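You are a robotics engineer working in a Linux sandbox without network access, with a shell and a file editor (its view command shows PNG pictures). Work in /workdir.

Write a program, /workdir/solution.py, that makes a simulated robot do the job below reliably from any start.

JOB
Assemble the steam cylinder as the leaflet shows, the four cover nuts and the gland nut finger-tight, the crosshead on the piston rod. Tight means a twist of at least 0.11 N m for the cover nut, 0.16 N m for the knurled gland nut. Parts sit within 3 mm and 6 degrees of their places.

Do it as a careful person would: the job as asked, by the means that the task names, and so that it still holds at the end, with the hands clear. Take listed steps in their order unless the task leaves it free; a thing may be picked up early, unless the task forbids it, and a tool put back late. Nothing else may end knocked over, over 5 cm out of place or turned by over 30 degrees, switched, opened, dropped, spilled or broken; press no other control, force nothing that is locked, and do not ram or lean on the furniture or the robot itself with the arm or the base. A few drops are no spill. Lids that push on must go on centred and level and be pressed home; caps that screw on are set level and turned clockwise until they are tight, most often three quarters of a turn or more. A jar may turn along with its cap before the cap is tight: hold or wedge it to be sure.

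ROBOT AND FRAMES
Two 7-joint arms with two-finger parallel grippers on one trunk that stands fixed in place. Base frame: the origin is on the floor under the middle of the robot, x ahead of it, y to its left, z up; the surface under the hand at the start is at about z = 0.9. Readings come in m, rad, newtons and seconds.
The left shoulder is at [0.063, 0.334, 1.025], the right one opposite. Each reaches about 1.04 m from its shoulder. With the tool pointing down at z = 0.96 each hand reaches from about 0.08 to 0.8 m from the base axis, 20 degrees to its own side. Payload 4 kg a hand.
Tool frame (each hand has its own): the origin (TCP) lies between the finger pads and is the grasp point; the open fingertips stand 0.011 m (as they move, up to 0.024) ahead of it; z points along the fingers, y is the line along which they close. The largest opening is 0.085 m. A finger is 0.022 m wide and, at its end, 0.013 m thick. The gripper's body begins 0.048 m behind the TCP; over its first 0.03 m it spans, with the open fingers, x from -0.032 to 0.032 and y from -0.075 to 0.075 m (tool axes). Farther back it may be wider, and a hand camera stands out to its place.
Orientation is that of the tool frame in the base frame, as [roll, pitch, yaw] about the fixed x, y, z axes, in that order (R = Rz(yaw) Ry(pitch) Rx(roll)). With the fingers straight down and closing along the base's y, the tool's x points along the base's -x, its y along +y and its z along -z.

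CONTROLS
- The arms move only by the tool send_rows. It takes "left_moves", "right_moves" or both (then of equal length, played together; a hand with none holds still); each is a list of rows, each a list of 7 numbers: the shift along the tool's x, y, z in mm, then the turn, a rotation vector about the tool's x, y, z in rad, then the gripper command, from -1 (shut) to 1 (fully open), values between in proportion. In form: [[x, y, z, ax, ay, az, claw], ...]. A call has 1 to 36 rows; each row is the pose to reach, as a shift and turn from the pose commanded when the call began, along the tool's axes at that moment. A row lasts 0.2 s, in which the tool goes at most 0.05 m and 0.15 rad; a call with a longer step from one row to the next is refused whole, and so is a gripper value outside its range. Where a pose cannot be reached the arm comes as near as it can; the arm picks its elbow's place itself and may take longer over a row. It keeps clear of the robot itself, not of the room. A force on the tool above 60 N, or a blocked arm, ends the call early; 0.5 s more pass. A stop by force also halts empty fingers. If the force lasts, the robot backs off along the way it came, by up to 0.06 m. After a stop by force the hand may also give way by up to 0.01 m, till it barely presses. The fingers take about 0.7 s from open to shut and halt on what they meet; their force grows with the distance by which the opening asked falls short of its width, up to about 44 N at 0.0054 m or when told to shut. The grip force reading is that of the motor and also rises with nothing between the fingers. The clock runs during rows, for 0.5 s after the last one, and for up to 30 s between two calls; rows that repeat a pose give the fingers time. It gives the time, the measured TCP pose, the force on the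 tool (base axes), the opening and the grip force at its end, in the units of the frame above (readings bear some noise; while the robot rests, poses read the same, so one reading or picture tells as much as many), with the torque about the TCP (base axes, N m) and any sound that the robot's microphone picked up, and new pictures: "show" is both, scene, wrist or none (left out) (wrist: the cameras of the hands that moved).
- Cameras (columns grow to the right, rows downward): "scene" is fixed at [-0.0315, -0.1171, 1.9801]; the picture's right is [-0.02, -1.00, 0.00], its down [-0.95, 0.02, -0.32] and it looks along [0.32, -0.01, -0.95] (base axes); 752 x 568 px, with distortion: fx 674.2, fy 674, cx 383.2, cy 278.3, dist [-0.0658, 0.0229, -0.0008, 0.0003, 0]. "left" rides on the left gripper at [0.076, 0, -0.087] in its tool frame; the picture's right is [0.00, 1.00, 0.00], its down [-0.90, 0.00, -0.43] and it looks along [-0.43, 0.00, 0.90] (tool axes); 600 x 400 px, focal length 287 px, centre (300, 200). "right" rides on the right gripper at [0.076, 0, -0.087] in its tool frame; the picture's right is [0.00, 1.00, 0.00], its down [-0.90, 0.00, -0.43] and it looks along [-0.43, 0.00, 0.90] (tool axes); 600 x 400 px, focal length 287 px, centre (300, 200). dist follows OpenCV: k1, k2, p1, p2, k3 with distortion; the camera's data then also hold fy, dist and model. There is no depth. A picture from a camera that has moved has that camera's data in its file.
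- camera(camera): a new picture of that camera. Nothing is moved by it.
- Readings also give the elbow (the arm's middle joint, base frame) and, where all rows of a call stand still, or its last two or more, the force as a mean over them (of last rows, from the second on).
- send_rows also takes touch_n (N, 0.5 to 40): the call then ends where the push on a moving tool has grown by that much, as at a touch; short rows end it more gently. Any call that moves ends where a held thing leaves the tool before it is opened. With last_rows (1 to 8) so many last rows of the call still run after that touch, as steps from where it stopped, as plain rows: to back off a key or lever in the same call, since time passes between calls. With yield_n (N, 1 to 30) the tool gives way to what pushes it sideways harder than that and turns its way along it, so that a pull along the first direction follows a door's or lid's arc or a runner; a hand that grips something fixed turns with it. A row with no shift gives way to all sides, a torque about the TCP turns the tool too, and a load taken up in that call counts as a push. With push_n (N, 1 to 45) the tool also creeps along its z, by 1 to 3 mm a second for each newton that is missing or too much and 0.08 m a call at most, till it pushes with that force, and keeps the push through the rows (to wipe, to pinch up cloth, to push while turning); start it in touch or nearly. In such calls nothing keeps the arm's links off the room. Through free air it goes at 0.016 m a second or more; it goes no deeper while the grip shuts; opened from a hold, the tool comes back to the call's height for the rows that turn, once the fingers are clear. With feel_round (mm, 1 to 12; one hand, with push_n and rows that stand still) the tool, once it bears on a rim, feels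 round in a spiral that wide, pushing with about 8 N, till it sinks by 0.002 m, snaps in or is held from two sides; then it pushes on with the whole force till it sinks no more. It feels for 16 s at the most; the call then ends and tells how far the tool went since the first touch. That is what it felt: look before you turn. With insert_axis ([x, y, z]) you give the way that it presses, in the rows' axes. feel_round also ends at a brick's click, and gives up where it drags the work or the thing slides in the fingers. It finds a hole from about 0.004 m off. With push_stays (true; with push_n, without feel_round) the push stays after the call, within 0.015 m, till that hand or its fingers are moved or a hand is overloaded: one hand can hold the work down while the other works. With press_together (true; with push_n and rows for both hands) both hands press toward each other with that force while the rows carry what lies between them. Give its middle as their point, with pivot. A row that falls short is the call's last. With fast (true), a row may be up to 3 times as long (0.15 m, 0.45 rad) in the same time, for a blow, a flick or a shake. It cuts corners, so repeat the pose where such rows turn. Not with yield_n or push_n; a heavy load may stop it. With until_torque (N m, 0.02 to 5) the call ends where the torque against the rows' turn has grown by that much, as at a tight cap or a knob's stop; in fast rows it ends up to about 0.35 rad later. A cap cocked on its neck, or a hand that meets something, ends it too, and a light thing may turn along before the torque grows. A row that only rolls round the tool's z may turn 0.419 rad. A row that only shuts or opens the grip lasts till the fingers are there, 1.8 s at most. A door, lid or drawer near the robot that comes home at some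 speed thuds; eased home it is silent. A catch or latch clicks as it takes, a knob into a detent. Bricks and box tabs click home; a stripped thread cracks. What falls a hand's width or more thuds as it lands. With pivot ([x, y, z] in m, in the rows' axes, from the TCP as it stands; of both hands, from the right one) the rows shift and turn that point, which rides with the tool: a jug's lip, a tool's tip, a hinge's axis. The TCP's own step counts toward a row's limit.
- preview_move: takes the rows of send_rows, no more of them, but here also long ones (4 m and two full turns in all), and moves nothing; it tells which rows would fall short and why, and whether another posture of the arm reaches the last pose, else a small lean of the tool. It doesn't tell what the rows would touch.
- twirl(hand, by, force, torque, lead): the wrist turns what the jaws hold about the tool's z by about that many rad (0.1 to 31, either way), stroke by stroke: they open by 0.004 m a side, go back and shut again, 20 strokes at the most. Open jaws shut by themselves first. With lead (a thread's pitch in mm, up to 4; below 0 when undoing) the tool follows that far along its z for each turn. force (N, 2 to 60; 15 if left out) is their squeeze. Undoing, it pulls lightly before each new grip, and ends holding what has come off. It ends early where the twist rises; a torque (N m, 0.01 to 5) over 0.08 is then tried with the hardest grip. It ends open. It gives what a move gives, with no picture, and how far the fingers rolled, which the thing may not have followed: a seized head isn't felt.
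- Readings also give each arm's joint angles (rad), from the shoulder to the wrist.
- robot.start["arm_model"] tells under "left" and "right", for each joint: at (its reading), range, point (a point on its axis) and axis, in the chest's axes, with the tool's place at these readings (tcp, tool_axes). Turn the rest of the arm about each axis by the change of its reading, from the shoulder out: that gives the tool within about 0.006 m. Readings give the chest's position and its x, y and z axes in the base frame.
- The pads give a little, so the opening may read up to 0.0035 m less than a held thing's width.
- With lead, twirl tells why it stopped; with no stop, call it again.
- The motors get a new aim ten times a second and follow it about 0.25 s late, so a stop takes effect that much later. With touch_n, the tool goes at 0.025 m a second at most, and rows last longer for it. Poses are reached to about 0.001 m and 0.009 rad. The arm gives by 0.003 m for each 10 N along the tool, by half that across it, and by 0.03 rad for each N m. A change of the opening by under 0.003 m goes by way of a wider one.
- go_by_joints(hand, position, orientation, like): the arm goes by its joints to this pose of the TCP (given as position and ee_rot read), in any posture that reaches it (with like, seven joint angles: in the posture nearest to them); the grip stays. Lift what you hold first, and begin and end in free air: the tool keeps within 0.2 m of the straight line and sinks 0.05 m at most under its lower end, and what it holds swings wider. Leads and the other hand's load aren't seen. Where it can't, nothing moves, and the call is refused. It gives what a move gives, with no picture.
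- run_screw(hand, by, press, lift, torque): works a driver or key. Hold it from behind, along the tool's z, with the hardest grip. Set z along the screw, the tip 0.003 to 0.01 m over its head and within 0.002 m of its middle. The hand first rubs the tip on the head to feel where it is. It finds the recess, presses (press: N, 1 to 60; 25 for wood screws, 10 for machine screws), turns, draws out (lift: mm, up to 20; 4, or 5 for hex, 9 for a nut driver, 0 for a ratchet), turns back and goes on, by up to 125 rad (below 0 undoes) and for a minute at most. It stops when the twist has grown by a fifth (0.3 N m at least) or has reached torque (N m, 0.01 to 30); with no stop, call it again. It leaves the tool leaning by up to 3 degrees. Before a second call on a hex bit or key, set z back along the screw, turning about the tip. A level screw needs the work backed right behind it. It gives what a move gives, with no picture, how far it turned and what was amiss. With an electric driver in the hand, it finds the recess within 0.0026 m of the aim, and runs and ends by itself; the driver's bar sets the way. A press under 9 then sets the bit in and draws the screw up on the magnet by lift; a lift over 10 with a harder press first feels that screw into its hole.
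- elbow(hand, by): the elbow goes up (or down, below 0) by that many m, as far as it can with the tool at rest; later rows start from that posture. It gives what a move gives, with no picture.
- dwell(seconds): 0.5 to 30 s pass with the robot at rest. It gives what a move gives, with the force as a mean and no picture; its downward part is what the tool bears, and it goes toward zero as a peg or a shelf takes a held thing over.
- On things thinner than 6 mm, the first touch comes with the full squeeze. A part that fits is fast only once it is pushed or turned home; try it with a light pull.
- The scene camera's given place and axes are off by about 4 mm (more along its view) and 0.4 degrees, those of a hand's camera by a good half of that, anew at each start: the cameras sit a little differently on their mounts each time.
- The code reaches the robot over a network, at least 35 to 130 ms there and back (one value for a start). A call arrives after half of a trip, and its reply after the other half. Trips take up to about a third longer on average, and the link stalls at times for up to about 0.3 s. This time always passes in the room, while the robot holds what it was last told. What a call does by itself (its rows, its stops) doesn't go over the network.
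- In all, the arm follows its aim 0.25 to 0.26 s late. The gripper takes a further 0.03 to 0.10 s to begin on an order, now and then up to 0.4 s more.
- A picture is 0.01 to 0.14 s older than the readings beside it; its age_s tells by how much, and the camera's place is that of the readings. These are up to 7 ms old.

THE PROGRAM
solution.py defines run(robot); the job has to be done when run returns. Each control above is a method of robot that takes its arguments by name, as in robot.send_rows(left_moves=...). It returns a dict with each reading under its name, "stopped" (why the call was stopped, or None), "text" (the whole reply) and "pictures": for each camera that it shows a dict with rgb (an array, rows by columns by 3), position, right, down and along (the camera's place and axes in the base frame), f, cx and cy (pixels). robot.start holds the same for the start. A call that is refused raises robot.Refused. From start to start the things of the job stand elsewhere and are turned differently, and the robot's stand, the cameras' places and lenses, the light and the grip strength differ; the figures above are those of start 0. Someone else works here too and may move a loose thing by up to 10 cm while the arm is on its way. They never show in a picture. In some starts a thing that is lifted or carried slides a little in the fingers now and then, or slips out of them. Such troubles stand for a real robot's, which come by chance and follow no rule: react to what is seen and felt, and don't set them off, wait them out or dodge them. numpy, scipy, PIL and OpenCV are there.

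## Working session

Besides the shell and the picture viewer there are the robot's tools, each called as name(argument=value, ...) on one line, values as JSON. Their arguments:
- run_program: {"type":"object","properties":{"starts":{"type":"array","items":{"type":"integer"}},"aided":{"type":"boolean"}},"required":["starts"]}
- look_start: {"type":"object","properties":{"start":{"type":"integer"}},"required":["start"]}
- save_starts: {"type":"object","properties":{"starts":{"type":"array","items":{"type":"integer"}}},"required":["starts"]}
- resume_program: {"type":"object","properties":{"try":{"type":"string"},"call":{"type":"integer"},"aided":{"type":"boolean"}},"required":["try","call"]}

Start 0 reads:
time: 0.0
left_position: [0.4594, 0.0234, 1.1736]
left_ee_rot: [-3.142, 0.0, -3.141]
left_force: [0.3, 0.4, -0.4]
left_torque: [0.0, 0.0, 0.03]
left_gripper_width: 0.0855
left_grip_force: 0.1
left_joint angles: [0.614, 0.504, -0.087, 0.78, 0.044, 1.859, 2.464]
left_elbow: [0.2286, 0.2181, 1.3963]
right_position: [0.3491, -0.2992, 1.2051]
right_ee_rot: [3.141, 0.0, -3.141]
right_force: [0.3, 0.1, 0.5]
right_torque: [0.02, -0.02, 0.01]
right_gripper_width: 0.0849
right_grip_force: 0.1
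right_joint angles: [1.916, -0.452, 1.101, 1.412, 0.428, 1.915, 2.435]
right_elbow: [0.1272, -0.4943, 1.4077]
chest position: [0.0001, 0.0001, 1.0247]
chest axes: [[1.0, -0.0002, 0.0], [0.0002, 1.0, 0.0], [0.0, 0.0, 1.0]]
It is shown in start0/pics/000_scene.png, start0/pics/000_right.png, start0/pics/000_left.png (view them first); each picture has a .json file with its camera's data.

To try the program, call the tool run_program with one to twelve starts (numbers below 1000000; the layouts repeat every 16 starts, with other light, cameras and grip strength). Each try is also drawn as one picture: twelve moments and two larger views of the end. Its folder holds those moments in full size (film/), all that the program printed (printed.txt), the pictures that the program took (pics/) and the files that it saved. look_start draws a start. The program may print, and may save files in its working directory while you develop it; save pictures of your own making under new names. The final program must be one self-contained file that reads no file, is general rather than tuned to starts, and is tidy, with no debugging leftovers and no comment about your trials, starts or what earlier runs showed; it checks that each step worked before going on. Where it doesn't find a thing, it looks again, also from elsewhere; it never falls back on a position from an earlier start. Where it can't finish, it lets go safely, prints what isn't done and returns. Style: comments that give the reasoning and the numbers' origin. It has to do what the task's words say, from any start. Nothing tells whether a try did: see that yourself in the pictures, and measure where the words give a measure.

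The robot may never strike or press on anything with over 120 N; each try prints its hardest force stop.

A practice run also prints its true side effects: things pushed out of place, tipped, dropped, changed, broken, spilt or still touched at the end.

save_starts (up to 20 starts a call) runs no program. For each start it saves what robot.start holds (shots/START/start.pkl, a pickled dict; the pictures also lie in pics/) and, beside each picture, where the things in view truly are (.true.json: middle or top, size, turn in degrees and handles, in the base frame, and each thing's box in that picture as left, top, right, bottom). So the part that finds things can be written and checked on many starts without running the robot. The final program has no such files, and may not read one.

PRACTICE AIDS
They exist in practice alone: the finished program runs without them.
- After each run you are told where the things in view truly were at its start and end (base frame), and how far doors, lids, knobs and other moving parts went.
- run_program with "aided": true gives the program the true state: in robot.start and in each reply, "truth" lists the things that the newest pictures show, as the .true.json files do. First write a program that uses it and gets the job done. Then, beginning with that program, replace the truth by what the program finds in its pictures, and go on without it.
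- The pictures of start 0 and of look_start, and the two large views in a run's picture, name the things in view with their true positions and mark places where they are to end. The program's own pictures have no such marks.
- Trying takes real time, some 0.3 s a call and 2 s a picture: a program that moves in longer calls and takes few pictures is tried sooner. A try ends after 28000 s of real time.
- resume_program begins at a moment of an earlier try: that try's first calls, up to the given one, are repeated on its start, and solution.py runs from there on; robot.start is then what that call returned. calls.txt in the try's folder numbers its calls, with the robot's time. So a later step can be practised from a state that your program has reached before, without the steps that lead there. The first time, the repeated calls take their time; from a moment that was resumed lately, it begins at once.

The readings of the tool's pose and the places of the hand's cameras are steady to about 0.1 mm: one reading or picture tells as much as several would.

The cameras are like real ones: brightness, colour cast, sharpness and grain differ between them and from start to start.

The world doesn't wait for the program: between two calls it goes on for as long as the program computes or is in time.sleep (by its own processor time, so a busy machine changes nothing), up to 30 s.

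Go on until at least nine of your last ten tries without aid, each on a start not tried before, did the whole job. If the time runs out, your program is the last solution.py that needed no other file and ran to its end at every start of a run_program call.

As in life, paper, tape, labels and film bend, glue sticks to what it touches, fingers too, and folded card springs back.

```bash
cd /workdir && ls -laR . | head -50 && cat start0/pics/*.json; nproc; free -g; python3 -c "import cv2, scipy, numpy; print(cv2.__version__, scipy.__version__, numpy.__version__)"
```

```text
.:
total 16
drwxr-xr-x  4 agent agent 4096 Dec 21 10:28 .
drwxr-xr-x 22 root  root  4096 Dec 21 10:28 ..
drwxr-xr-x  2 agent agent 4096 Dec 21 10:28 pics
drwxr-xr-x  3 agent agent 4096 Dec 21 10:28 start0

./pics:
total 8
drwxr-xr-x 2 agent agent 4096 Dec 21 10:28 .
drwxr-xr-x 4 agent agent 4096 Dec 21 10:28 ..

./start0:
total 12
drwxr-xr-x 3 agent agent 4096 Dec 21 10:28 .
drwxr-xr-x 4 agent agent 4096 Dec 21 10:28 ..
drwxr-xr-x 2 agent agent 4096 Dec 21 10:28 pics

./start0/pics:
total 1268
drwxr-xr-x 2 agent agent   4096 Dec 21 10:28 .
drwxr-xr-x 3 agent agent   4096 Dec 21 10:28 ..
-rw-r--r-- 1 agent agent    194 Jan  1  1970 000_left.json
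-rw-r--r-- 1 agent agent 346504 Jan  1  1970 000_left.png
-rw-r--r-- 1 agent agent    197 Jan  1  1970 000_right.json
-rw-r--r-- 1 agent agent 344974 Jan  1  1970 000_right.png
-rw-r--r-- 1 agent agent    279 Jan  1  1970 000_scene.json
-rw-r--r-- 1 agent agent 580014 Jan  1  1970 000_scene.png
{"position": [0.3836, 0.0223, 1.2618], "right": [-0.0, 1.0, -0.0004], "down": [0.9028, 0.0002, 0.4302], "along": [0.4302, -0.0003, -0.9028], "f": 286.9, "cx": 300.0, "cy": 200.0, "age_s": 0.028}{"position": [0.2745, -0.2994, 1.2907], "right": [0.0002, 1.0, -0.0007], "down": [0.9026, 0.0002, 0.4305], "along": [0.4305, -0.0007, -0.9026], "f": 286.9, "cx": 300.0, "cy": 200.0, "age_s": 0.046}{"position": [-0.0315, -0.1171, 1.9801], "right": [-0.0223, -0.9998, 0.0], "down": [-0.9469, 0.0211, -0.321], "along": [0.3209, -0.0071, -0.9471], "f": 674.2, "cx": 383.2, "cy": 278.3, "fy": 674.0, "dist": [-0.0658, 0.0229, -0.0008, 0.0003, 0], "model": "radial", "age_s": 0.081}2
               total        used        free      shared  buff/cache   available
Mem:               3           0           3           0           0           3
Swap:              0           0           0
4.12.0 1.16.1 2.3.5
```

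View /workdir/start0/pics/000_scene.png

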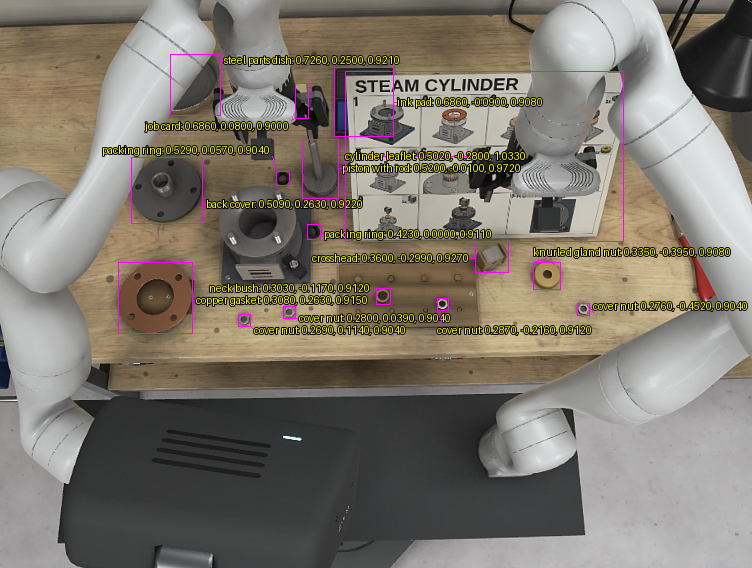

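View /workdir/start0/pics/000_right.png

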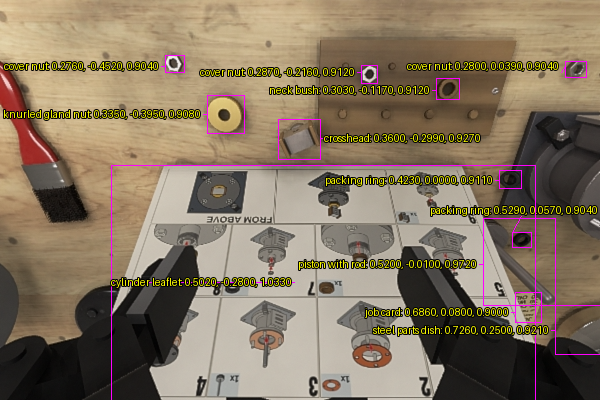

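View /workdir/start0/pics/000_left.png

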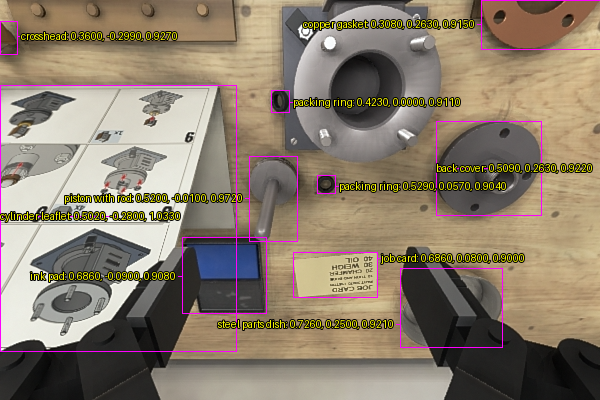

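save_starts(starts=[0,1,2,3,4,5,6,7,8,9,10,11,12,13,14,15])

```text
shots/0: start.pkl, pics/000_scene.true.json, pics/000_right.true.json, pics/000_left.true.json
shots/1: start.pkl, pics/000_scene.true.json, pics/000_right.true.json, pics/000_left.true.json
shots/2: start.pkl, pics/000_scene.true.json, pics/000_right.true.json, pics/000_left.true.json
shots/3: start.pkl, pics/000_scene.true.json, pics/000_right.true.json, pics/000_left.true.json
shots/4: start.pkl, pics/000_scene.true.json, pics/000_right.true.json, pics/000_left.true.json
shots/5: start.pkl, pics/000_scene.true.json, pics/000_right.true.json, pics/000_left.true.json
shots/6: start.pkl, pics/000_scene.true.json, pics/000_right.true.json, pics/000_left.true.json
shots/7: start.pkl, pics/000_scene.true.json, pics/000_right.true.json, pics/000_left.true.json
shots/8: start.pkl, pics/000_scene.true.json, pics/000_right.true.json, pics/000_left.true.json
shots/9: start.pkl, pics/000_scene.true.json, pics/000_right.true.json, pics/000_left.true.json
shots/10: start.pkl, pics/000_scene.true.json, pics/000_right.true.json, pics/000_left.true.json
shots/11: start.pkl, pics/000_scene.true.json, pics/000_right.true.json, pics/000_left.true.json
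shots/12: start.pkl, pics/000_scene.true.json, pics/000_right.true.json, pics/000_left.true.json
shots/13: start.pkl, pics/000_scene.true.json, pics/000_right.true.json, pics/000_left.true.json
shots/14: start.pkl, pics/000_scene.true.json, pics/000_right.true.json, pics/000_left.true.json
shots/15: start.pkl, pics/000_scene.true.json, pics/000_right.true.json, pics/000_left.true.json
```

```bash
cd /workdir && ls -R shots/0; cat shots/0/pics/000_scene.true.json; echo; python3 -c "
import pickle
s=pickle.load(open('shots/0/start.pkl','rb'))
for k,v in s.items():
    if k=='pictures':
        for c,p in v.items(): print(c,{a:(b if a!='rgb' else b.shape) for a,b in p.items()})
    else: print(k,repr(v))
"
```

```text
shots/0:
pics
start.pkl

shots/0/pics:
000_left.json
000_left.png
000_left.true.json
000_right.json
000_right.png
000_right.true.json
000_scene.json
000_scene.png
000_scene.true.json
{"time_s": 0.0, "things": [{"name": "piston with rod", "centre": [0.52, -0.01, 0.972], "size": [0.06, 0.06, 0.145], "yaw": 79.0, "tilt": 0, "foot_top_z": [0.9, 1.045], "box": [302, 139, 338, 198]}, {"name": "copper gasket", "centre": [0.308, 0.263, 0.915], "size": [0.124, 0.124, 0.002], "yaw": -93.0, "tilt": 0, "foot_top_z": [0.914, 0.916], "box": [118, 262, 192, 333]}, {"name": "back cover", "centre": [0.509, 0.263, 0.922], "size": [0.124, 0.124, 0.045], "yaw": 39.0, "tilt": 0, "foot_top_z": [0.9, 0.945], "box": [131, 157, 202, 223]}, {"name": "neck bush", "centre": [0.303, -0.117, 0.912], "size": [0.024, 0.024, 0.009], "yaw": 125.0, "tilt": 0, "foot_top_z": [0.908, 0.917], "box": [376, 288, 390, 304]}, {"name": "packing ring", "centre": [0.529, 0.057, 0.904], "size": [0.024, 0.024, 0.008], "yaw": 37.0, "tilt": 0, "foot_top_z": [0.9, 0.908], "box": [276, 171, 289, 185]}, {"name":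 "packing ring", "centre": [0.423, 0.0, 0.911], "size": [0.024, 0.024, 0.008], "yaw": 14.0, "tilt": 45, "foot_top_z": [0.897, 0.924], "box": [307, 224, 320, 239]}, {"name": "crosshead", "centre": [0.36, -0.299, 0.927], "size": [0.044, 0.026, 0.054], "yaw": -66.0, "tilt": 0, "foot_top_z": [0.9, 0.954], "box": [475, 241, 508, 272]}, {"name": "cover nut", "centre": [0.28, 0.039, 0.904], "size": [0.017, 0.02, 0.008], "yaw": 175.0, "tilt": 0, "foot_top_z": [0.9, 0.908], "box": [283, 306, 295, 318]}, {"name": "cover nut", "centre": [0.287, -0.216, 0.912], "size": [0.017, 0.02, 0.008], "yaw": -142.0, "tilt": 0, "foot_top_z": [0.908, 0.916], "box": [437, 298, 448, 310]}, {"name": "cover nut", "centre": [0.276, -0.452, 0.904], "size": [0.017, 0.02, 0.008], "yaw": 173.0, "tilt": 0, "foot_top_z": [0.9, 0.908], "box": [577, 303, 589, 315]}, {"name": "cover nut", "centre": [0.269, 0.114, 0.904], "size": [0.017, 0.02, 0.008], "yaw": 29.0, "tilt": 0, "foot_top_z": [0.9, 0.908], "box": [238, 314, 250, 326]}, {"name": "knurled gland nut", "centre": [0.335, -0.395, 0.908], "size": [0.045, 0.045, 0.016], "yaw": 69.0, "tilt": 0, "foot_top_z": [0.9, 0.916], "box": [533, 262, 560, 289]}, {"name": "cylinder leaflet", "centre": [0.502, -0.28, 1.033], "size": [0.42, 0.193, 0.265], "yaw": -90.0, "tilt": 0, "foot_top_z": [0.9, 1.165], "box": [345, 71, 623, 241]}, {"name": "ink pad", "centre": [0.686, -0.09, 0.908], "size": [0.11, 0.144, 0.016], "yaw": -90.0, "tilt": 0, "foot_top_z": [0.9, 0.916], "box": [334, 67, 393, 136]}, {"name": "job card", "centre": [0.686, 0.08, 0.9], "size": [0.127, 0.076, 0.001], "yaw": -84.0, "tilt": 0, "foot_top_z": [0.9, 0.901], "box": [295, 83, 308, 118]}, {"name": "steel parts dish", "centre": [0.726, 0.25, 0.921], "size": [0.15, 0.146, 0.042], "yaw": -90.0, "tilt":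 0, "foot_top_z": [0.9, 0.942], "box": [170, 54, 220, 115]}]}
stopped None
text 'time: 0.0\nleft_position: [0.4594, 0.0234, 1.1736]\nleft_ee_rot: [-3.142, 0.0, -3.141]\nleft_force: [0.3, 0.4, -0.4]\nleft_torque: [0.0, 0.0, 0.03]\nleft_gripper_width: 0.0855\nleft_grip_force: 0.1\nleft_joint angles: [0.614, 0.504, -0.087, 0.78, 0.044, 1.859, 2.464]\nleft_elbow: [0.2286, 0.2181, 1.3963]\nright_position: [0.3491, -0.2992, 1.2051]\nright_ee_rot: [3.141, 0.0, -3.141]\nright_force: [0.3, 0.1, 0.5]\nright_torque: [0.02, -0.02, 0.01]\nright_gripper_width: 0.0849\nright_grip_force: 0.1\nright_joint angles: [1.916, -0.452, 1.101, 1.412, 0.428, 1.915, 2.435]\nright_elbow: [0.1272, -0.4943, 1.4077]\nchest position: [0.0001, 0.0001, 1.0247]\nchest axes: [[1.0, -0.0002, 0.0], [0.0002, 1.0, 0.0], [0.0, 0.0, 1.0]]'
time 0.0
left_position [0.4594, 0.0234, 1.1736]
left_ee_rot [-3.142, 0.0, -3.141]
left_force [0.3, 0.4, -0.4]
left_torque [0.0, 0.0, 0.03]
left_gripper_width 0.0855
left_grip_force 0.1
left_joint angles [0.614, 0.504, -0.087, 0.78, 0.044, 1.859, 2.464]
left_elbow [0.2286, 0.2181, 1.3963]
right_position [0.3491, -0.2992, 1.2051]
right_ee_rot [3.141, 0.0, -3.141]
right_force [0.3, 0.1, 0.5]
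right_torque [0.02, -0.02, 0.01]
right_gripper_width 0.0849
right_grip_force 0.1
right_joint angles [1.916, -0.452, 1.101, 1.412, 0.428, 1.915, 2.435]
right_elbow [0.1272, -0.4943, 1.4077]
chest position [0.0001, 0.0001, 1.0247]
chest axes [[1.0, -0.0002, 0.0], [0.0002, 1.0, 0.0], [0.0, 0.0, 1.0]]
scene {'position': array([-0.0315, -0.1171,  1.9801]), 'right': array([-0.0223, -0.9998,  0.    ]), 'down': array([-0.9469,  0.0211, -0.321 ]), 'along': array([ 0.3209, -0.0071, -0.9471]), 'f': 674.2, 'cx': 383.2, 'cy': 278.3, 'fy': 674.0, 'dist': array([-0.0658,  0.0229, -0.0008,  0.0003,  0.    ]), 'model': 'radial', 'age_s': 0.081, 'rgb': (568, 752, 3)}
right {'position': array([ 0.2745, -0.2994,  1.2907]), 'right': array([ 2.e-04,  1.e+00, -7.e-04]), 'down': array([9.026e-01, 2.000e-04, 4.305e-01]), 'along': array([ 4.305e-01, -7.000e-04, -9.026e-01]), 'f': 286.9, 'cx': 300.0, 'cy': 200.0, 'age_s': 0.046, 'rgb': (400, 600, 3)}
left {'position': array([0.3836, 0.0223, 1.2618]), 'right': array([-0.e+00,  1.e+00, -4.e-04]), 'down': array([9.028e-01, 2.000e-04, 4.302e-01]), 'along': array([ 4.302e-01, -3.000e-04, -9.028e-01]), 'f': 286.9, 'cx': 300.0, 'cy': 200.0, 'age_s': 0.028, 'rgb': (400, 600, 3)}
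arm_model {'left': {'at': [0.61418, 0.50388, -0.08692, 0.78086, 0.04381, 1.85843, 2.46388], 'range': [[-3.05433, 3.05433], [-2.19911, 2.19911], [-3.05433, 3.05433], [0.03491, 2.53073], [-3.05433, 3.05433], [-2.04204, 2.04204], [-3.05433, 3.05433]], 'point': [[0.06, 0.33, -0.1284], [0.0631, 0.3344, 0.0], [0.1498, 0.2811, 0.1842], [0.2287, 0.2176, 0.3687], [0.3803, 0.0873, 0.4281], [0.4593, 0.0235, 0.4582], [0.4592, 0.0234, 0.2907]], 'axis': [[0.0, 0.0, -1.0], [0.5763, 0.8172, 0.0], [0.3945, -0.2782, 0.8757], [0.6363, 0.7703, -0.0419], [0.7469, -0.6015, 0.2836], [0.6272, 0.7788, 0.0], [0.0, 0.0, -1.0]], 'slides': [False, False, False, False, False, False, False], 'tcp': [0.4592, 0.0234, 0.1487], 'tool_axes': [[-1.0, 0.0002, 0.0], [0.0002, 1.0, 0.0], [0.0, 0.0, -1.0]]}, 'right': {'at': [1.91602, -0.45239, 1.1006, 1.4118, 0.42726, 1.9155, 2.43456], 'range': [[-3.05433, 3.05433], [-2.19911, 2.19911], [-3.05433, 3.05433], [0.03491, 2.53073], [-3.05433, 3.05433], [-2.04204, 2.04204], [-3.05433, 3.05433]], 'point': [[0.06, -0.33, -0.1284], [0.0651, -0.3282, 0.0], [0.1022, -0.4126, 0.1892], [0.1288, -0.4952, 0.3809], [0.2735, -0.364, 0.4539], [0.3492, -0.2991, 0.4897], [0.3492, -0.299, 0.3222]], 'axis': [[0.0, 0.0, 1.0], [-0.941, -0.3384, 0.0], [-0.1479, 0.4113, -0.8994], [-0.6976, 0.6012, 0.3896], [-0.7156, -0.6113, -0.338], [-0.6494, 0.7604, -0.0004], [-0.0004, 0.0002, 1.0]], 'slides': [False, False, False, False, False, False, False], 'tcp': [0.3492, -0.299, 0.1802], 'tool_axes': [[-1.0, 0.0003, -0.0004], [0.0003, 1.0, -0.0002], [0.0004, -0.0002, -1.0]]}}
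```

View /workdir/shots/0/pics/000_scene.png

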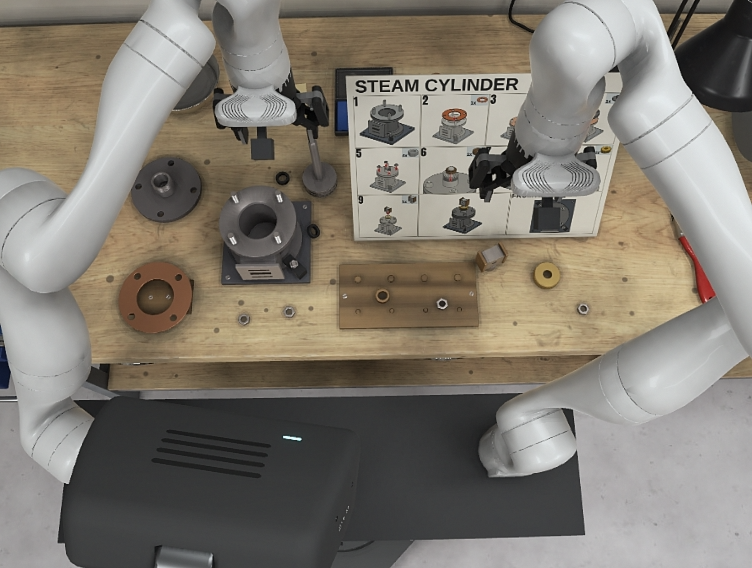

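```bash
cd /workdir && mkdir -p v && python3 -c "
import cv2, numpy as np, json
for g in range(4):
    ims=[]
    for s in range(4*g,4*g+4):
        im=cv2.imread(f'shots/{s}/pics/000_scene.png')[20:420]
        cv2.putText(im,str(s),(10,30),0,1,(0,0,255),2)
        ims.append(im)
    cv2.imwrite(f'v/m{g}.png',np.vstack([np.hstack(ims[:2]),np.hstack(ims[2:])]))
for s in range(16):
    seen={}
    print('--',s)
    for c in ['scene','left','right']:
        for t in json.load(open(f'shots/{s}/pics/000_{c}.true.json'))['things']:
            seen[(t['name'],tuple(t['centre']))]=t
    print('; '.join(f\"{k[0].split()[-1] if k[0]!='knurled gland nut' else 'gland'} {k[1]} y{t['yaw']:.0f}\"+(f\" TILT{t['tilt']}\" if t['tilt'] else '') for k,t in sorted(seen.items()) if k[0] in ('piston with rod','copper gasket','back cover','neck bush','packing ring','crosshead','cover nut','knurled gland nut','cylinder leaflet')))
"
```

```text
-- 0
cover (0.509, 0.263, 0.922) y39; gasket (0.308, 0.263, 0.915) y-93; nut (0.269, 0.114, 0.904) y29; nut (0.276, -0.452, 0.904) y173; nut (0.28, 0.039, 0.904) y175; nut (0.287, -0.216, 0.912) y-142; crosshead (0.36, -0.299, 0.927) y-66; leaflet (0.502, -0.28, 1.033) y-90; gland (0.335, -0.395, 0.908) y69; bush (0.303, -0.117, 0.912) y125; ring (0.423, 0.0, 0.911) y14 TILT45; ring (0.529, 0.057, 0.904) y37; rod (0.52, -0.01, 0.972) y79
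-- 1
cover (0.472, 0.562, 0.922) y-148; gasket (0.261, 0.41, 0.915) y-90; nut (0.242, 0.235, 0.904) y-115; nut (0.268, -0.081, 0.912) y121; nut (0.307, 0.045, 0.912) y-120; nut (0.326, -0.01, 0.904) y100; crosshead (0.222, -0.3, 0.927) y2; leaflet (0.452, -0.13, 1.033) y-90; gland (0.221, -0.201, 0.908) y147; bush (0.372, 0.127, 0.904) y166; ring (0.481, 0.203, 0.904) y169; ring (0.491, 0.152, 0.904) y-44; rod (0.539, 0.337, 0.972) y-7
-- 2
cover (0.472, 0.594, 0.922) y-6; gasket (0.261, 0.41, 0.915) y-90; nut (0.207, 0.138, 0.904) y96; nut (0.264, -0.083, 0.912) y154; nut (0.369, 0.149, 0.909) y-84 TILT55; crosshead (0.338, 0.048, 0.926) y-1 TILT57; leaflet (0.456, -0.132, 1.033) y-91; ring (0.209, 0.218, 0.904) y24; ring (0.321, -0.151, 0.904) y133; rod (0.489, 0.339, 0.972) y-61
-- 3
cover (0.52, 0.538, 0.922) y75; gasket (0.411, 0.36, 0.915) y-90; nut (0.403, -0.079, 0.912) y-176; nut (0.476, -0.125, 0.904) y2; nut (0.501, 0.07, 0.904) y-126; nut (0.599, 0.073, 0.904) y-40; crosshead (0.36, -0.236, 0.927) y-153; leaflet (0.602, -0.18, 1.033) y-90; gland (0.424, -0.198, 0.908) y-90; bush (0.39, 0.126, 0.904) y162; ring (0.386, 0.213, 0.904) y-58; ring (0.39, 0.01, 0.912) y-38; rod (0.654, 0.279, 0.972) y107
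-- 4
cover (0.495, 0.417, 0.922) y144; gasket (0.311, 0.31, 0.915) y-90; nut (0.25, 0.03, 0.904) y10; nut (0.374, -0.149, 0.904) y-129; nut (0.496, 0.235, 0.904) y-168; nut (0.533, 0.107, 0.904) y172; crosshead (0.349, -0.22, 0.935) y61; leaflet (0.502, -0.23, 1.033) y-90; gland (0.279, -0.329, 0.908) y87; bush (0.411, 0.262, 0.904) y-63; ring (0.34, -0.291, 0.904) y-12; ring (0.428, 0.02, 0.904) y-156; rod (0.581, 0.219, 0.972) y-134
-- 5
cover (0.54, 0.383, 0.922) y81; gasket (0.347, 0.259, 0.915) y-92; nut (0.342, -0.175, 0.912) y24; nut (0.389, -0.419, 0.904) y-169; nut (0.389, 0.148, 0.914) y-33; nut (0.425, -0.155, 0.904) y111; crosshead (0.396, -0.258, 0.935) y37; leaflet (0.552, -0.28, 1.033) y-90; gland (0.318, -0.333, 0.908) y143; bush (0.311, 0.139, 0.904) y-127; ring (0.414, -0.315, 0.904) y-171; ring (0.606, 0.02, 0.904) y138; rod (0.642, 0.25, 0.972) y-154
-- 6
cover (0.474, 0.381, 0.922) y-13; gasket (0.261, 0.31, 0.915) y-90; nut (0.21, 0.143, 0.904) y81; nut (0.245, -0.164, 0.912) y145; nut (0.291, -0.388, 0.904) y-132; nut (0.353, 0.056, 0.914) y-125; crosshead (0.303, -0.248, 0.927) y86; leaflet (0.452, -0.23, 1.033) y-90; gland (0.204, -0.288, 0.908) y102; bush (0.204, 0.058, 0.904) y138; ring (0.231, 0.207, 0.904) y-102; ring (0.297, -0.317, 0.904) y102; rod (0.469, 0.219, 0.972) y120
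-- 7
cover (0.478, 0.39, 0.922) y5; gasket (0.302, 0.358, 0.915) y-86; nut (0.272, 0.169, 0.904) y-138; nut (0.287, -0.005, 0.912) y-120; nut (0.304, -0.045, 0.912) y-105; nut (0.381, 0.072, 0.904) y-116; crosshead (0.334, -0.144, 0.935) y-90; leaflet (0.502, -0.18, 1.033) y-90; gland (0.305, -0.311, 0.908) y-164; bush (0.43, 0.107, 0.914) y-158; ring (0.259, 0.223, 0.904) y-67; ring (0.359, -0.035, 0.912) y-162; rod (0.533, 0.244, 0.972) y-40
-- 8
cover (0.425, 0.355, 0.922) y-155; gasket (0.261, 0.26, 0.915) y-90; nut (0.187, 0.146, 0.904) y-158; nut (0.194, 0.056, 0.904) y19; nut (0.237, 0.05, 0.904) y-168; nut (0.275, -0.382, 0.904) y-178; crosshead (0.242, -0.226, 0.935) y-137; leaflet (0.452, -0.28, 1.033) y-90; gland (0.216, -0.412, 0.908) y-80; bush (0.388, 0.186, 0.904) y100; ring (0.249, -0.311, 0.904) y-151; ring (0.325, -0.398, 0.904) y87; rod (0.489, 0.08, 0.972) y110
-- 9
cover (0.585, 0.571, 0.922) y110; gasket (0.356, 0.407, 0.915) y-89; nut (0.421, -0.004, 0.908) y42 TILT28; nut (0.422, -0.079, 0.904) y174; nut (0.447, 0.302, 0.914) y-157; nut (0.475, 0.117, 0.904) y64; crosshead (0.338, 0.146, 0.927) y162; leaflet (0.552, -0.13, 1.033) y-90; gland (0.338, -0.188, 0.908) y-73; bush (0.345, 0.206, 0.904) y-48; ring (0.412, 0.074, 0.912) y50; ring (0.58, 0.18, 0.904) y5; rod (0.502, 0.422, 0.972) y-122
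-- 10
cover (0.544, 0.537, 0.922) y16; gasket (0.361, 0.41, 0.915) y-90; nut (0.309, -0.285, 0.904) y-85; nut (0.388, 0.109, 0.909) y-68 TILT43; nut (0.461, 0.119, 0.904) y7; nut (0.555, 0.229, 0.904) y61; crosshead (0.384, -0.094, 0.935) y-90; leaflet (0.552, -0.13, 1.033) y-90; gland (0.317, -0.184, 0.908) y-89; bush (0.602, 0.247, 0.904) y-168; ring (0.381, -0.248, 0.904) y-72; ring (0.411, -0.166, 0.904) y70; rod (0.595, 0.356, 0.972) y112
-- 11
cover (0.414, 0.459, 0.922) y-166; gasket (0.257, 0.41, 0.915) y-88; nut (0.223, 0.151, 0.904) y53; nut (0.229, -0.13, 0.909) y-9 TILT48; nut (0.434, 0.111, 0.904) y-131; nut (0.445, 0.167, 0.904) y-101; crosshead (0.251, -0.179, 0.927) y-82; leaflet (0.452, -0.13, 1.033) y-90; gland (0.232, -0.299, 0.908) y-150; bush (0.388, 0.159, 0.914) y-105; ring (0.247, 0.284, 0.904) y134; ring (0.464, 0.291, 0.904) y-169; rod (0.537, 0.268, 0.972) y158
-- 12
cover (0.551, 0.463, 0.922) y144; gasket (0.361, 0.36, 0.915) y-90; nut (0.333, 0.136, 0.904) y122; nut (0.339, -0.343, 0.904) y50; nut (0.518, 0.142, 0.914) y-173; nut (0.62, 0.102, 0.904) y84; crosshead (0.414, -0.311, 0.927) y-110; leaflet (0.552, -0.18, 1.033) y-90; gland (0.33, -0.24, 0.908) y39; bush (0.402, -0.243, 0.904) y4; ring (0.308, 0.188, 0.904) y-95; ring (0.392, 0.085, 0.904) y-105; rod (0.608, 0.169, 0.972) y16
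-- 13
cover (0.52, 0.341, 0.922) y-129; gasket (0.311, 0.21, 0.915) y-90; nut (0.309, -0.236, 0.912) y14; nut (0.313, -0.323, 0.912) y91; nut (0.468, -0.051, 0.909) y-70 TILT45; crosshead (0.312, -0.447, 0.927) y14; leaflet (0.502, -0.33, 1.033) y-90; gland (0.318, -0.378, 0.908) y6; bush (0.525, 0.103, 0.904) y15; ring (0.267, -0.033, 0.904) y-32; ring (0.294, 0.079, 0.904) y85; rod (0.544, 0.007, 0.972) y99
-- 14
cover (0.54, 0.499, 0.922) y-167; gasket (0.361, 0.36, 0.915) y-90; nut (0.311, 0.24, 0.904) y74; nut (0.342, 0.107, 0.904) y139; nut (0.359, 0.161, 0.904) y2; nut (0.362, -0.042, 0.912) y-52; crosshead (0.598, 0.088, 0.927) y-86; leaflet (0.543, -0.173, 1.033) y-90; gland (0.367, -0.259, 0.908) y-2; bush (0.345, -0.111, 0.912) y2; ring (0.399, 0.089, 0.904) y4; ring (0.405, -0.059, 0.912) y-72; rod (0.581, 0.305, 0.972) y60
-- 15
cover (0.529, 0.262, 0.922) y-135; gasket (0.361, 0.21, 0.915) y-90; nut (0.299, -0.032, 0.904) y-176; nut (0.339, -0.03, 0.904) y-55; nut (0.393, -0.415, 0.904) y-37; nut (0.621, 0.065, 0.904) y134; crosshead (0.379, -0.364, 0.913) y11 TILT90; leaflet (0.552, -0.33, 1.033) y-90; gland (0.315, -0.46, 0.908) y149; bush (0.484, -0.073, 0.904) y-145; ring (0.346, 0.052, 0.904) y-38; ring (0.608, -0.067, 0.904) y-101; rod (0.381, 0.333, 0.972) y175
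```

View /workdir/v/m0.png

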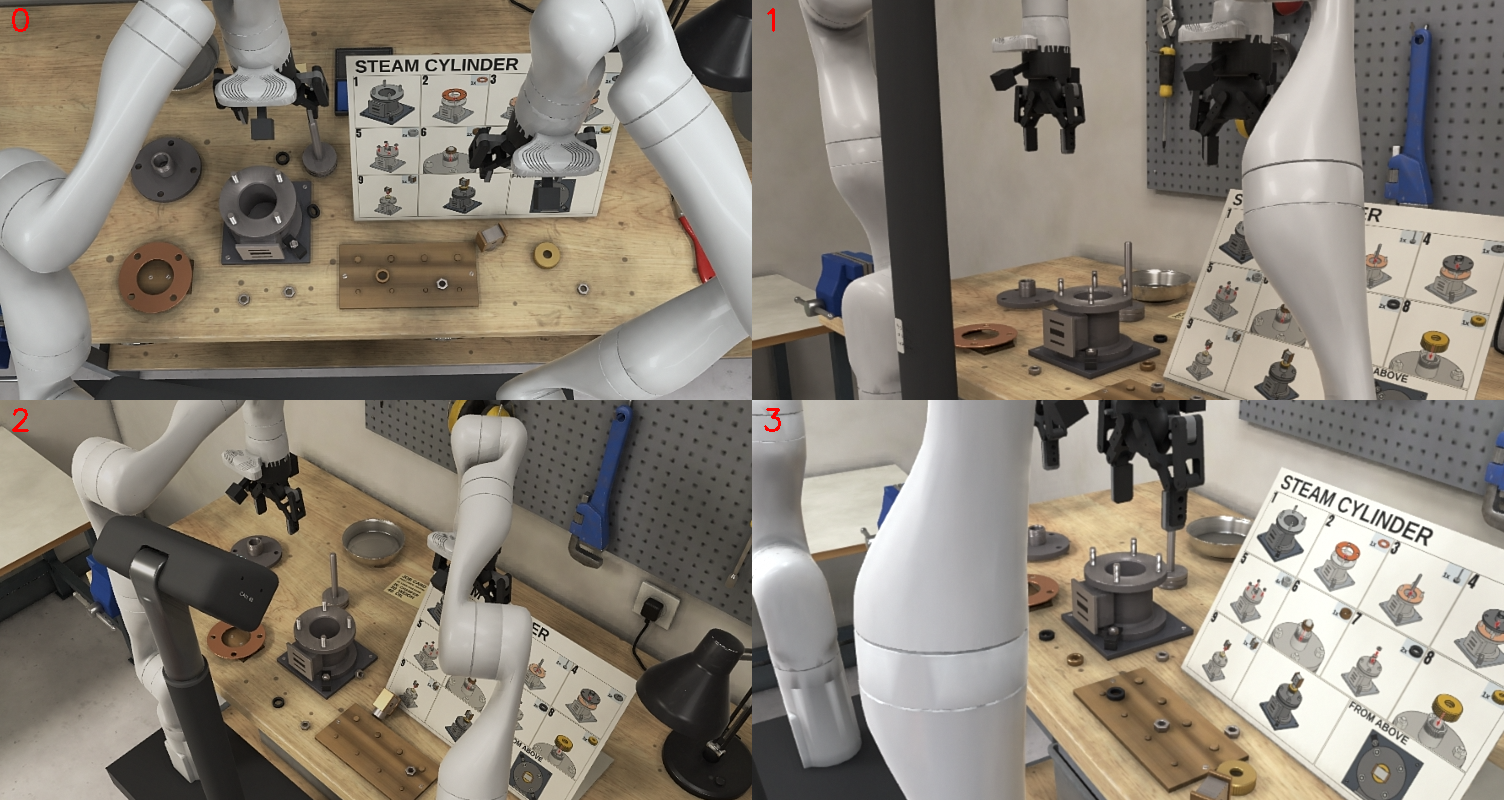

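View /workdir/v/m1.png

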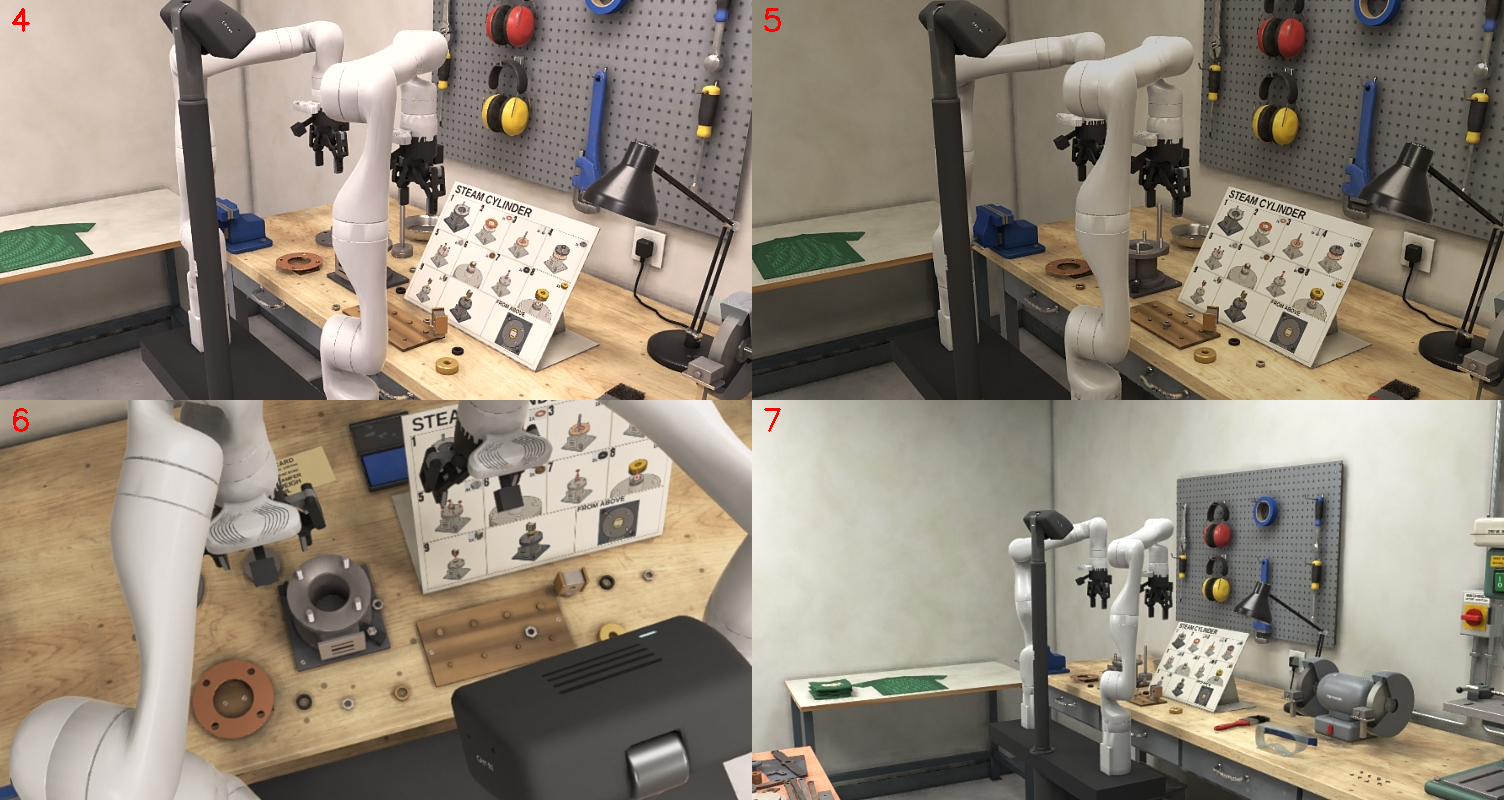

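View /workdir/v/m2.png

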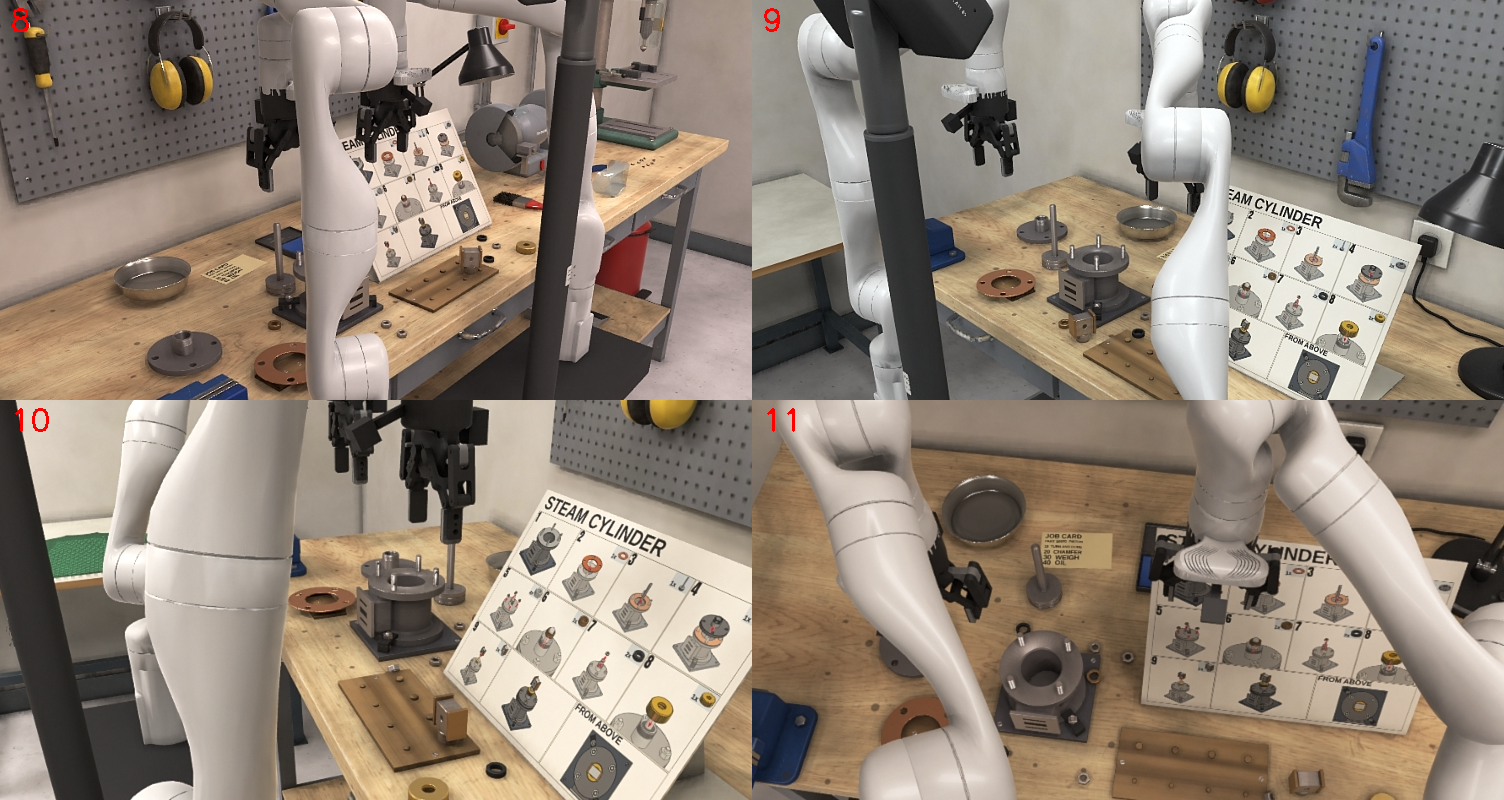

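View /workdir/v/m3.png

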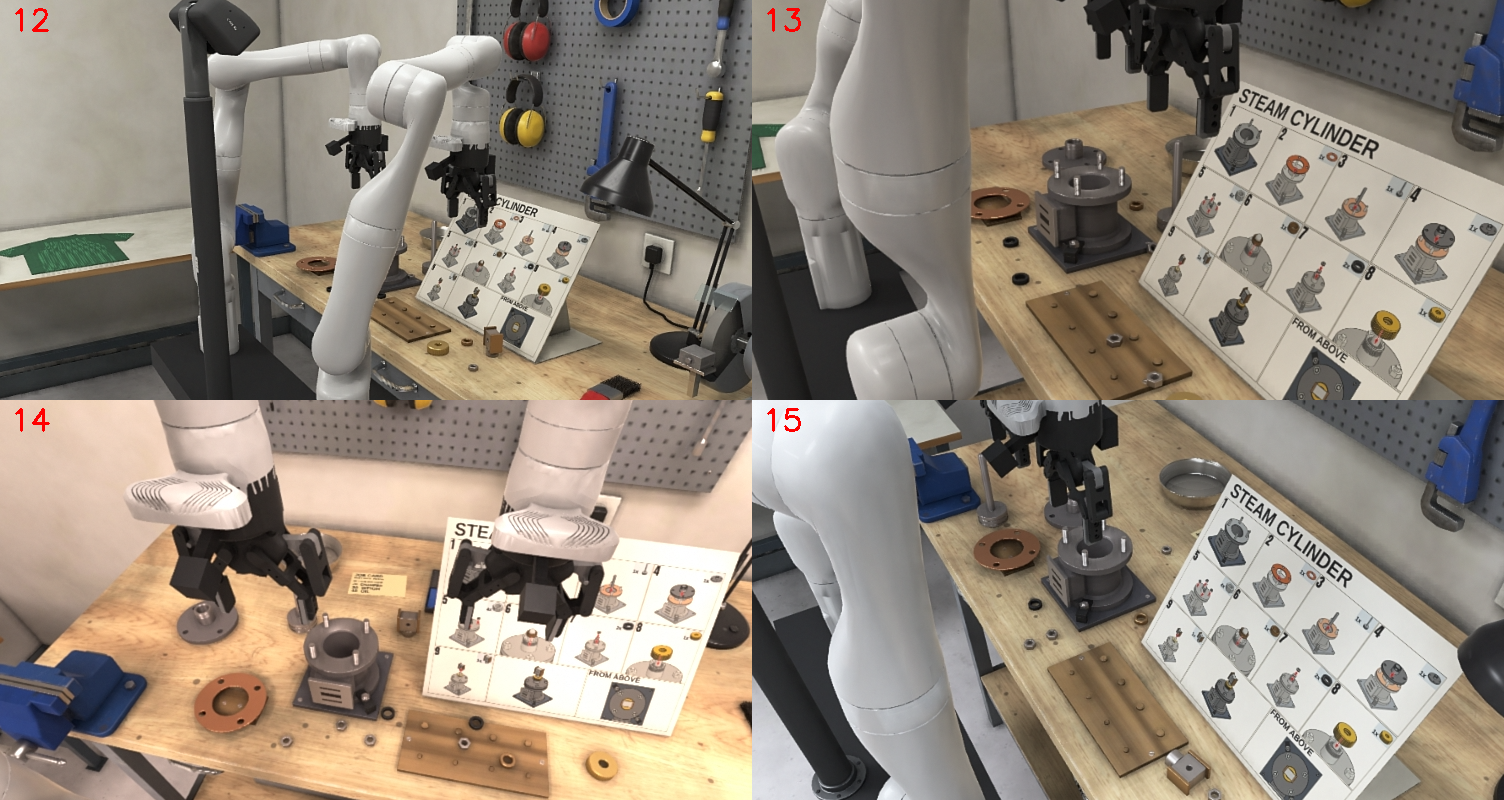

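```bash
cd /workdir && python3 -c "
import pickle, numpy as np
for i in range(16):
    s=pickle.load(open(f'shots/{i}/start.pkl','rb'))
    print(i,s['left_position'],s['left_ee_rot'],s['right_position'],s['right_ee_rot'],s['chest position'],s['left_joint angles'],s['right_joint angles'], [(s['pictures'][c]['f'],s['pictures'][c].get('dist'),s['pictures'][c]['rgb'].shape) for c in ('left','right')])
"; pip list 2>/dev/null | head -50; which gcc g++ cc
```

```text
0 [0.4594, 0.0234, 1.1736] [-3.142, 0.0, -3.141] [0.3491, -0.2992, 1.2051] [3.141, 0.0, -3.141] [0.0001, 0.0001, 1.0247] [0.614, 0.504, -0.087, 0.78, 0.044, 1.859, 2.464] [1.916, -0.452, 1.101, 1.412, 0.428, 1.915, 2.435] [(286.9, None, (400, 600, 3)), (286.9, None, (400, 600, 3))]
1 [0.3403, 0.3098, 1.2304] [-3.141, 0.0, -3.142] [0.3748, -0.0338, 1.2245] [3.14, 0.0, -3.142] [-0.0002, 0.0001, 1.0247] [1.108, -0.117, 0.894, 1.333, 0.094, 1.88, 2.951] [0.803, 0.332, 0.094, 0.876, -0.035, 1.934, 2.416] [(286.9, None, (400, 600, 3)), (286.9, None, (400, 600, 3))]
2 [0.3872, 0.3813, 1.1736] [-3.142, 0.0, 3.142] [0.4585, -0.0327, 1.1738] [3.14, 0.0, -3.141] [0.0001, -0.0001, 1.0248] [0.038, 0.04, 0.211, 1.41, -0.009, 1.691, -2.971] [0.627, 0.482, -0.024, 0.815, 0.01, 1.845, 2.496] [(286.9, None, (400, 600, 3)), (286.9, None, (400, 600, 3))]
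3 [0.3977, 0.2312, 1.1735] [-3.141, 0.0, 3.142] [0.3606, -0.1076, 1.2064] [3.142, 0.001, -3.141] [-0.0001, 0.0002, 1.0248] [-0.051, 0.112, -0.387, 1.34, 0.042, 1.696, 2.813] [0.583, 0.166, -0.066, 1.162, 0.012, 1.813, 2.498] [(286.9, None, (400, 600, 3)), (286.9, None, (400, 600, 3))]
4 [0.3796, 0.2593, 1.1737] [-3.141, 0.0, -3.142] [0.3496, -0.1385, 1.1735] [3.142, 0.0, 3.142] [0.0, -0.0, 1.0247] [0.072, 0.04, -0.15, 1.41, 0.007, 1.691, 2.922] [0.536, 0.086, -0.051, 1.361, 0.003, 1.695, 2.557] [(286.9, None, (400, 600, 3)), (286.9, None, (400, 600, 3))]
5 [0.3495, 0.1392, 1.1734] [3.141, 0.0, -3.142] [0.3428, -0.1545, 1.1735] [-3.141, 0.0, -3.142] [0.0, -0.0, 1.0247] [0.552, 0.084, -0.03, 1.363, 0.002, 1.695, 2.56] [0.51, 0.051, -0.044, 1.398, 0.002, 1.691, 2.588] [(286.9, None, (400, 600, 3)), (286.9, None, (400, 600, 3))]
6 [0.3194, 0.1988, 1.233] [-3.142, 0.0, -3.142] [0.3678, -0.0797, 1.1735] [3.141, 0.0, -3.142] [-0.0, -0.0, 1.0247] [1.033, -0.04, 0.539, 1.292, 0.021, 1.885, 2.655] [0.616, 0.208, -0.086, 1.215, 0.017, 1.719, 2.443] [(286.9, None, (400, 600, 3)), (286.9, None, (400, 600, 3))]
7 [0.3005, 0.2264, 1.2254] [3.142, 0.0, 3.141] [0.3573, -0.1175, 1.2143] [-3.142, 0.0, -3.141] [0.0001, -0.0001, 1.0248] [0.693, -0.103, 0.244, 1.377, 0.026, 1.866, 2.7] [0.59, 0.15, -0.033, 1.155, 0.005, 1.838, 2.519] [(286.9, None, (400, 600, 3)), (286.9, None, (400, 600, 3))]
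8 [0.3269, 0.186, 1.2012] [-3.141, 0.0, 3.141] [0.3632, -0.0982, 1.1734] [-3.142, 0.0, 3.141] [0.0, -0.0001, 1.0247] [0.557, -0.012, 0.066, 1.374, 0.0, 1.78, 2.651] [0.637, 0.168, -0.016, 1.264, 0.003, 1.709, 2.489] [(286.9, None, (400, 600, 3)), (286.9, None, (400, 600, 3))]
9 [0.3525, 0.4135, 1.1735] [3.142, 0.0, 3.142] [0.4581, 0.0408, 1.1736] [3.141, 0.0, -3.142] [-0.0001, -0.0002, 1.0247] [-0.269, -0.019, 0.012, 1.47, 0.0, 1.691, -2.859] [0.745, 0.651, -0.009, 0.517, 0.007, 1.974, 2.391] [(286.9, None, (400, 600, 3)), (286.9, None, (400, 600, 3))]
10 [0.3765, 0.264, 1.1734] [-3.141, 0.0, -3.142] [0.3722, -0.055, 1.1735] [-3.141, 0.0, -3.142] [0.0, -0.0001, 1.0249] [-0.916, 0.435, -1.742, 1.398, 0.44, 1.799, 2.405] [0.696, 0.255, -0.033, 1.152, 0.009, 1.733, 2.414] [(286.9, None, (400, 600, 3)), (286.9, None, (400, 600, 3))]
11 [0.3211, 0.3287, 1.2116] [-3.141, 0.0, -3.142] [0.3762, 0.0032, 1.2201] [3.14, 0.0, -3.142] [-0.0001, 0.0002, 1.0249] [-1.545, -0.29, -1.035, 1.401, -0.26, 1.881, -2.695] [0.572, 0.454, -0.531, 0.757, 0.244, 1.974, 2.182] [(286.9, None, (400, 600, 3)), (286.9, None, (400, 600, 3))]
12 [0.3609, 0.1062, 1.1735] [3.142, 0.0, 3.141] [0.3969, -0.2322, 1.1737] [3.141, 0.0, 3.141] [-0.0002, 0.0001, 1.0249] [0.609, 0.154, -0.033, 1.283, 0.005, 1.705, 2.499] [-0.663, 0.272, -1.281, 1.326, 0.264, 1.73, 2.578] [(286.9, None, (400, 600, 3)), (286.9, None, (400, 600, 3))]
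13 [0.4584, 0.0364, 1.1735] [3.142, 0.0, 3.141] [0.3589, -0.2875, 1.1981] [3.141, 0.0, -3.141] [0.0, -0.0001, 1.0248] [0.494, 0.492, -0.304, 0.82, 0.147, 1.847, 2.419] [1.677, -0.213, 1.244, 1.414, 0.206, 1.792, 2.747] [(286.9, None, (400, 600, 3)), (286.9, None, (400, 600, 3))]
14 [0.3148, 0.2062, 1.2029] [-3.142, 0.0, -3.141] [0.3721, -0.0539, 1.1731] [-3.141, 0.0, 3.141] [-0.0, -0.0002, 1.0248] [0.613, -0.061, 0.148, 1.415, 0.009, 1.787, 2.681] [0.672, 0.258, -0.072, 1.15, 0.019, 1.733, 2.403] [(286.9, None, (400, 600, 3)), (286.9, None, (400, 600, 3))]
15 [0.3617, 0.103, 1.1736] [3.141, 0.0, 3.142] [0.3452, -0.15, 1.205] [-3.142, 0.0, -3.141] [-0.0001, 0.0002, 1.0247] [0.618, 0.159, -0.028, 1.276, 0.005, 1.707, 2.496] [0.524, 0.075, -0.042, 1.272, 0.003, 1.796, 2.578] [(286.9, None, (400, 600, 3)), (286.9, None, (400, 600, 3))]which: no gcc in (/usr/local/sbin:/usr/local/bin:/usr/sbin:/usr/bin:/sbin:/bin)
which: no g++ in (/usr/local/sbin:/usr/local/bin:/usr/sbin:/usr/bin:/sbin:/bin)
which: no cc in (/usr/local/sbin:/usr/local/bin:/usr/sbin:/usr/bin:/sbin:/bin)
```

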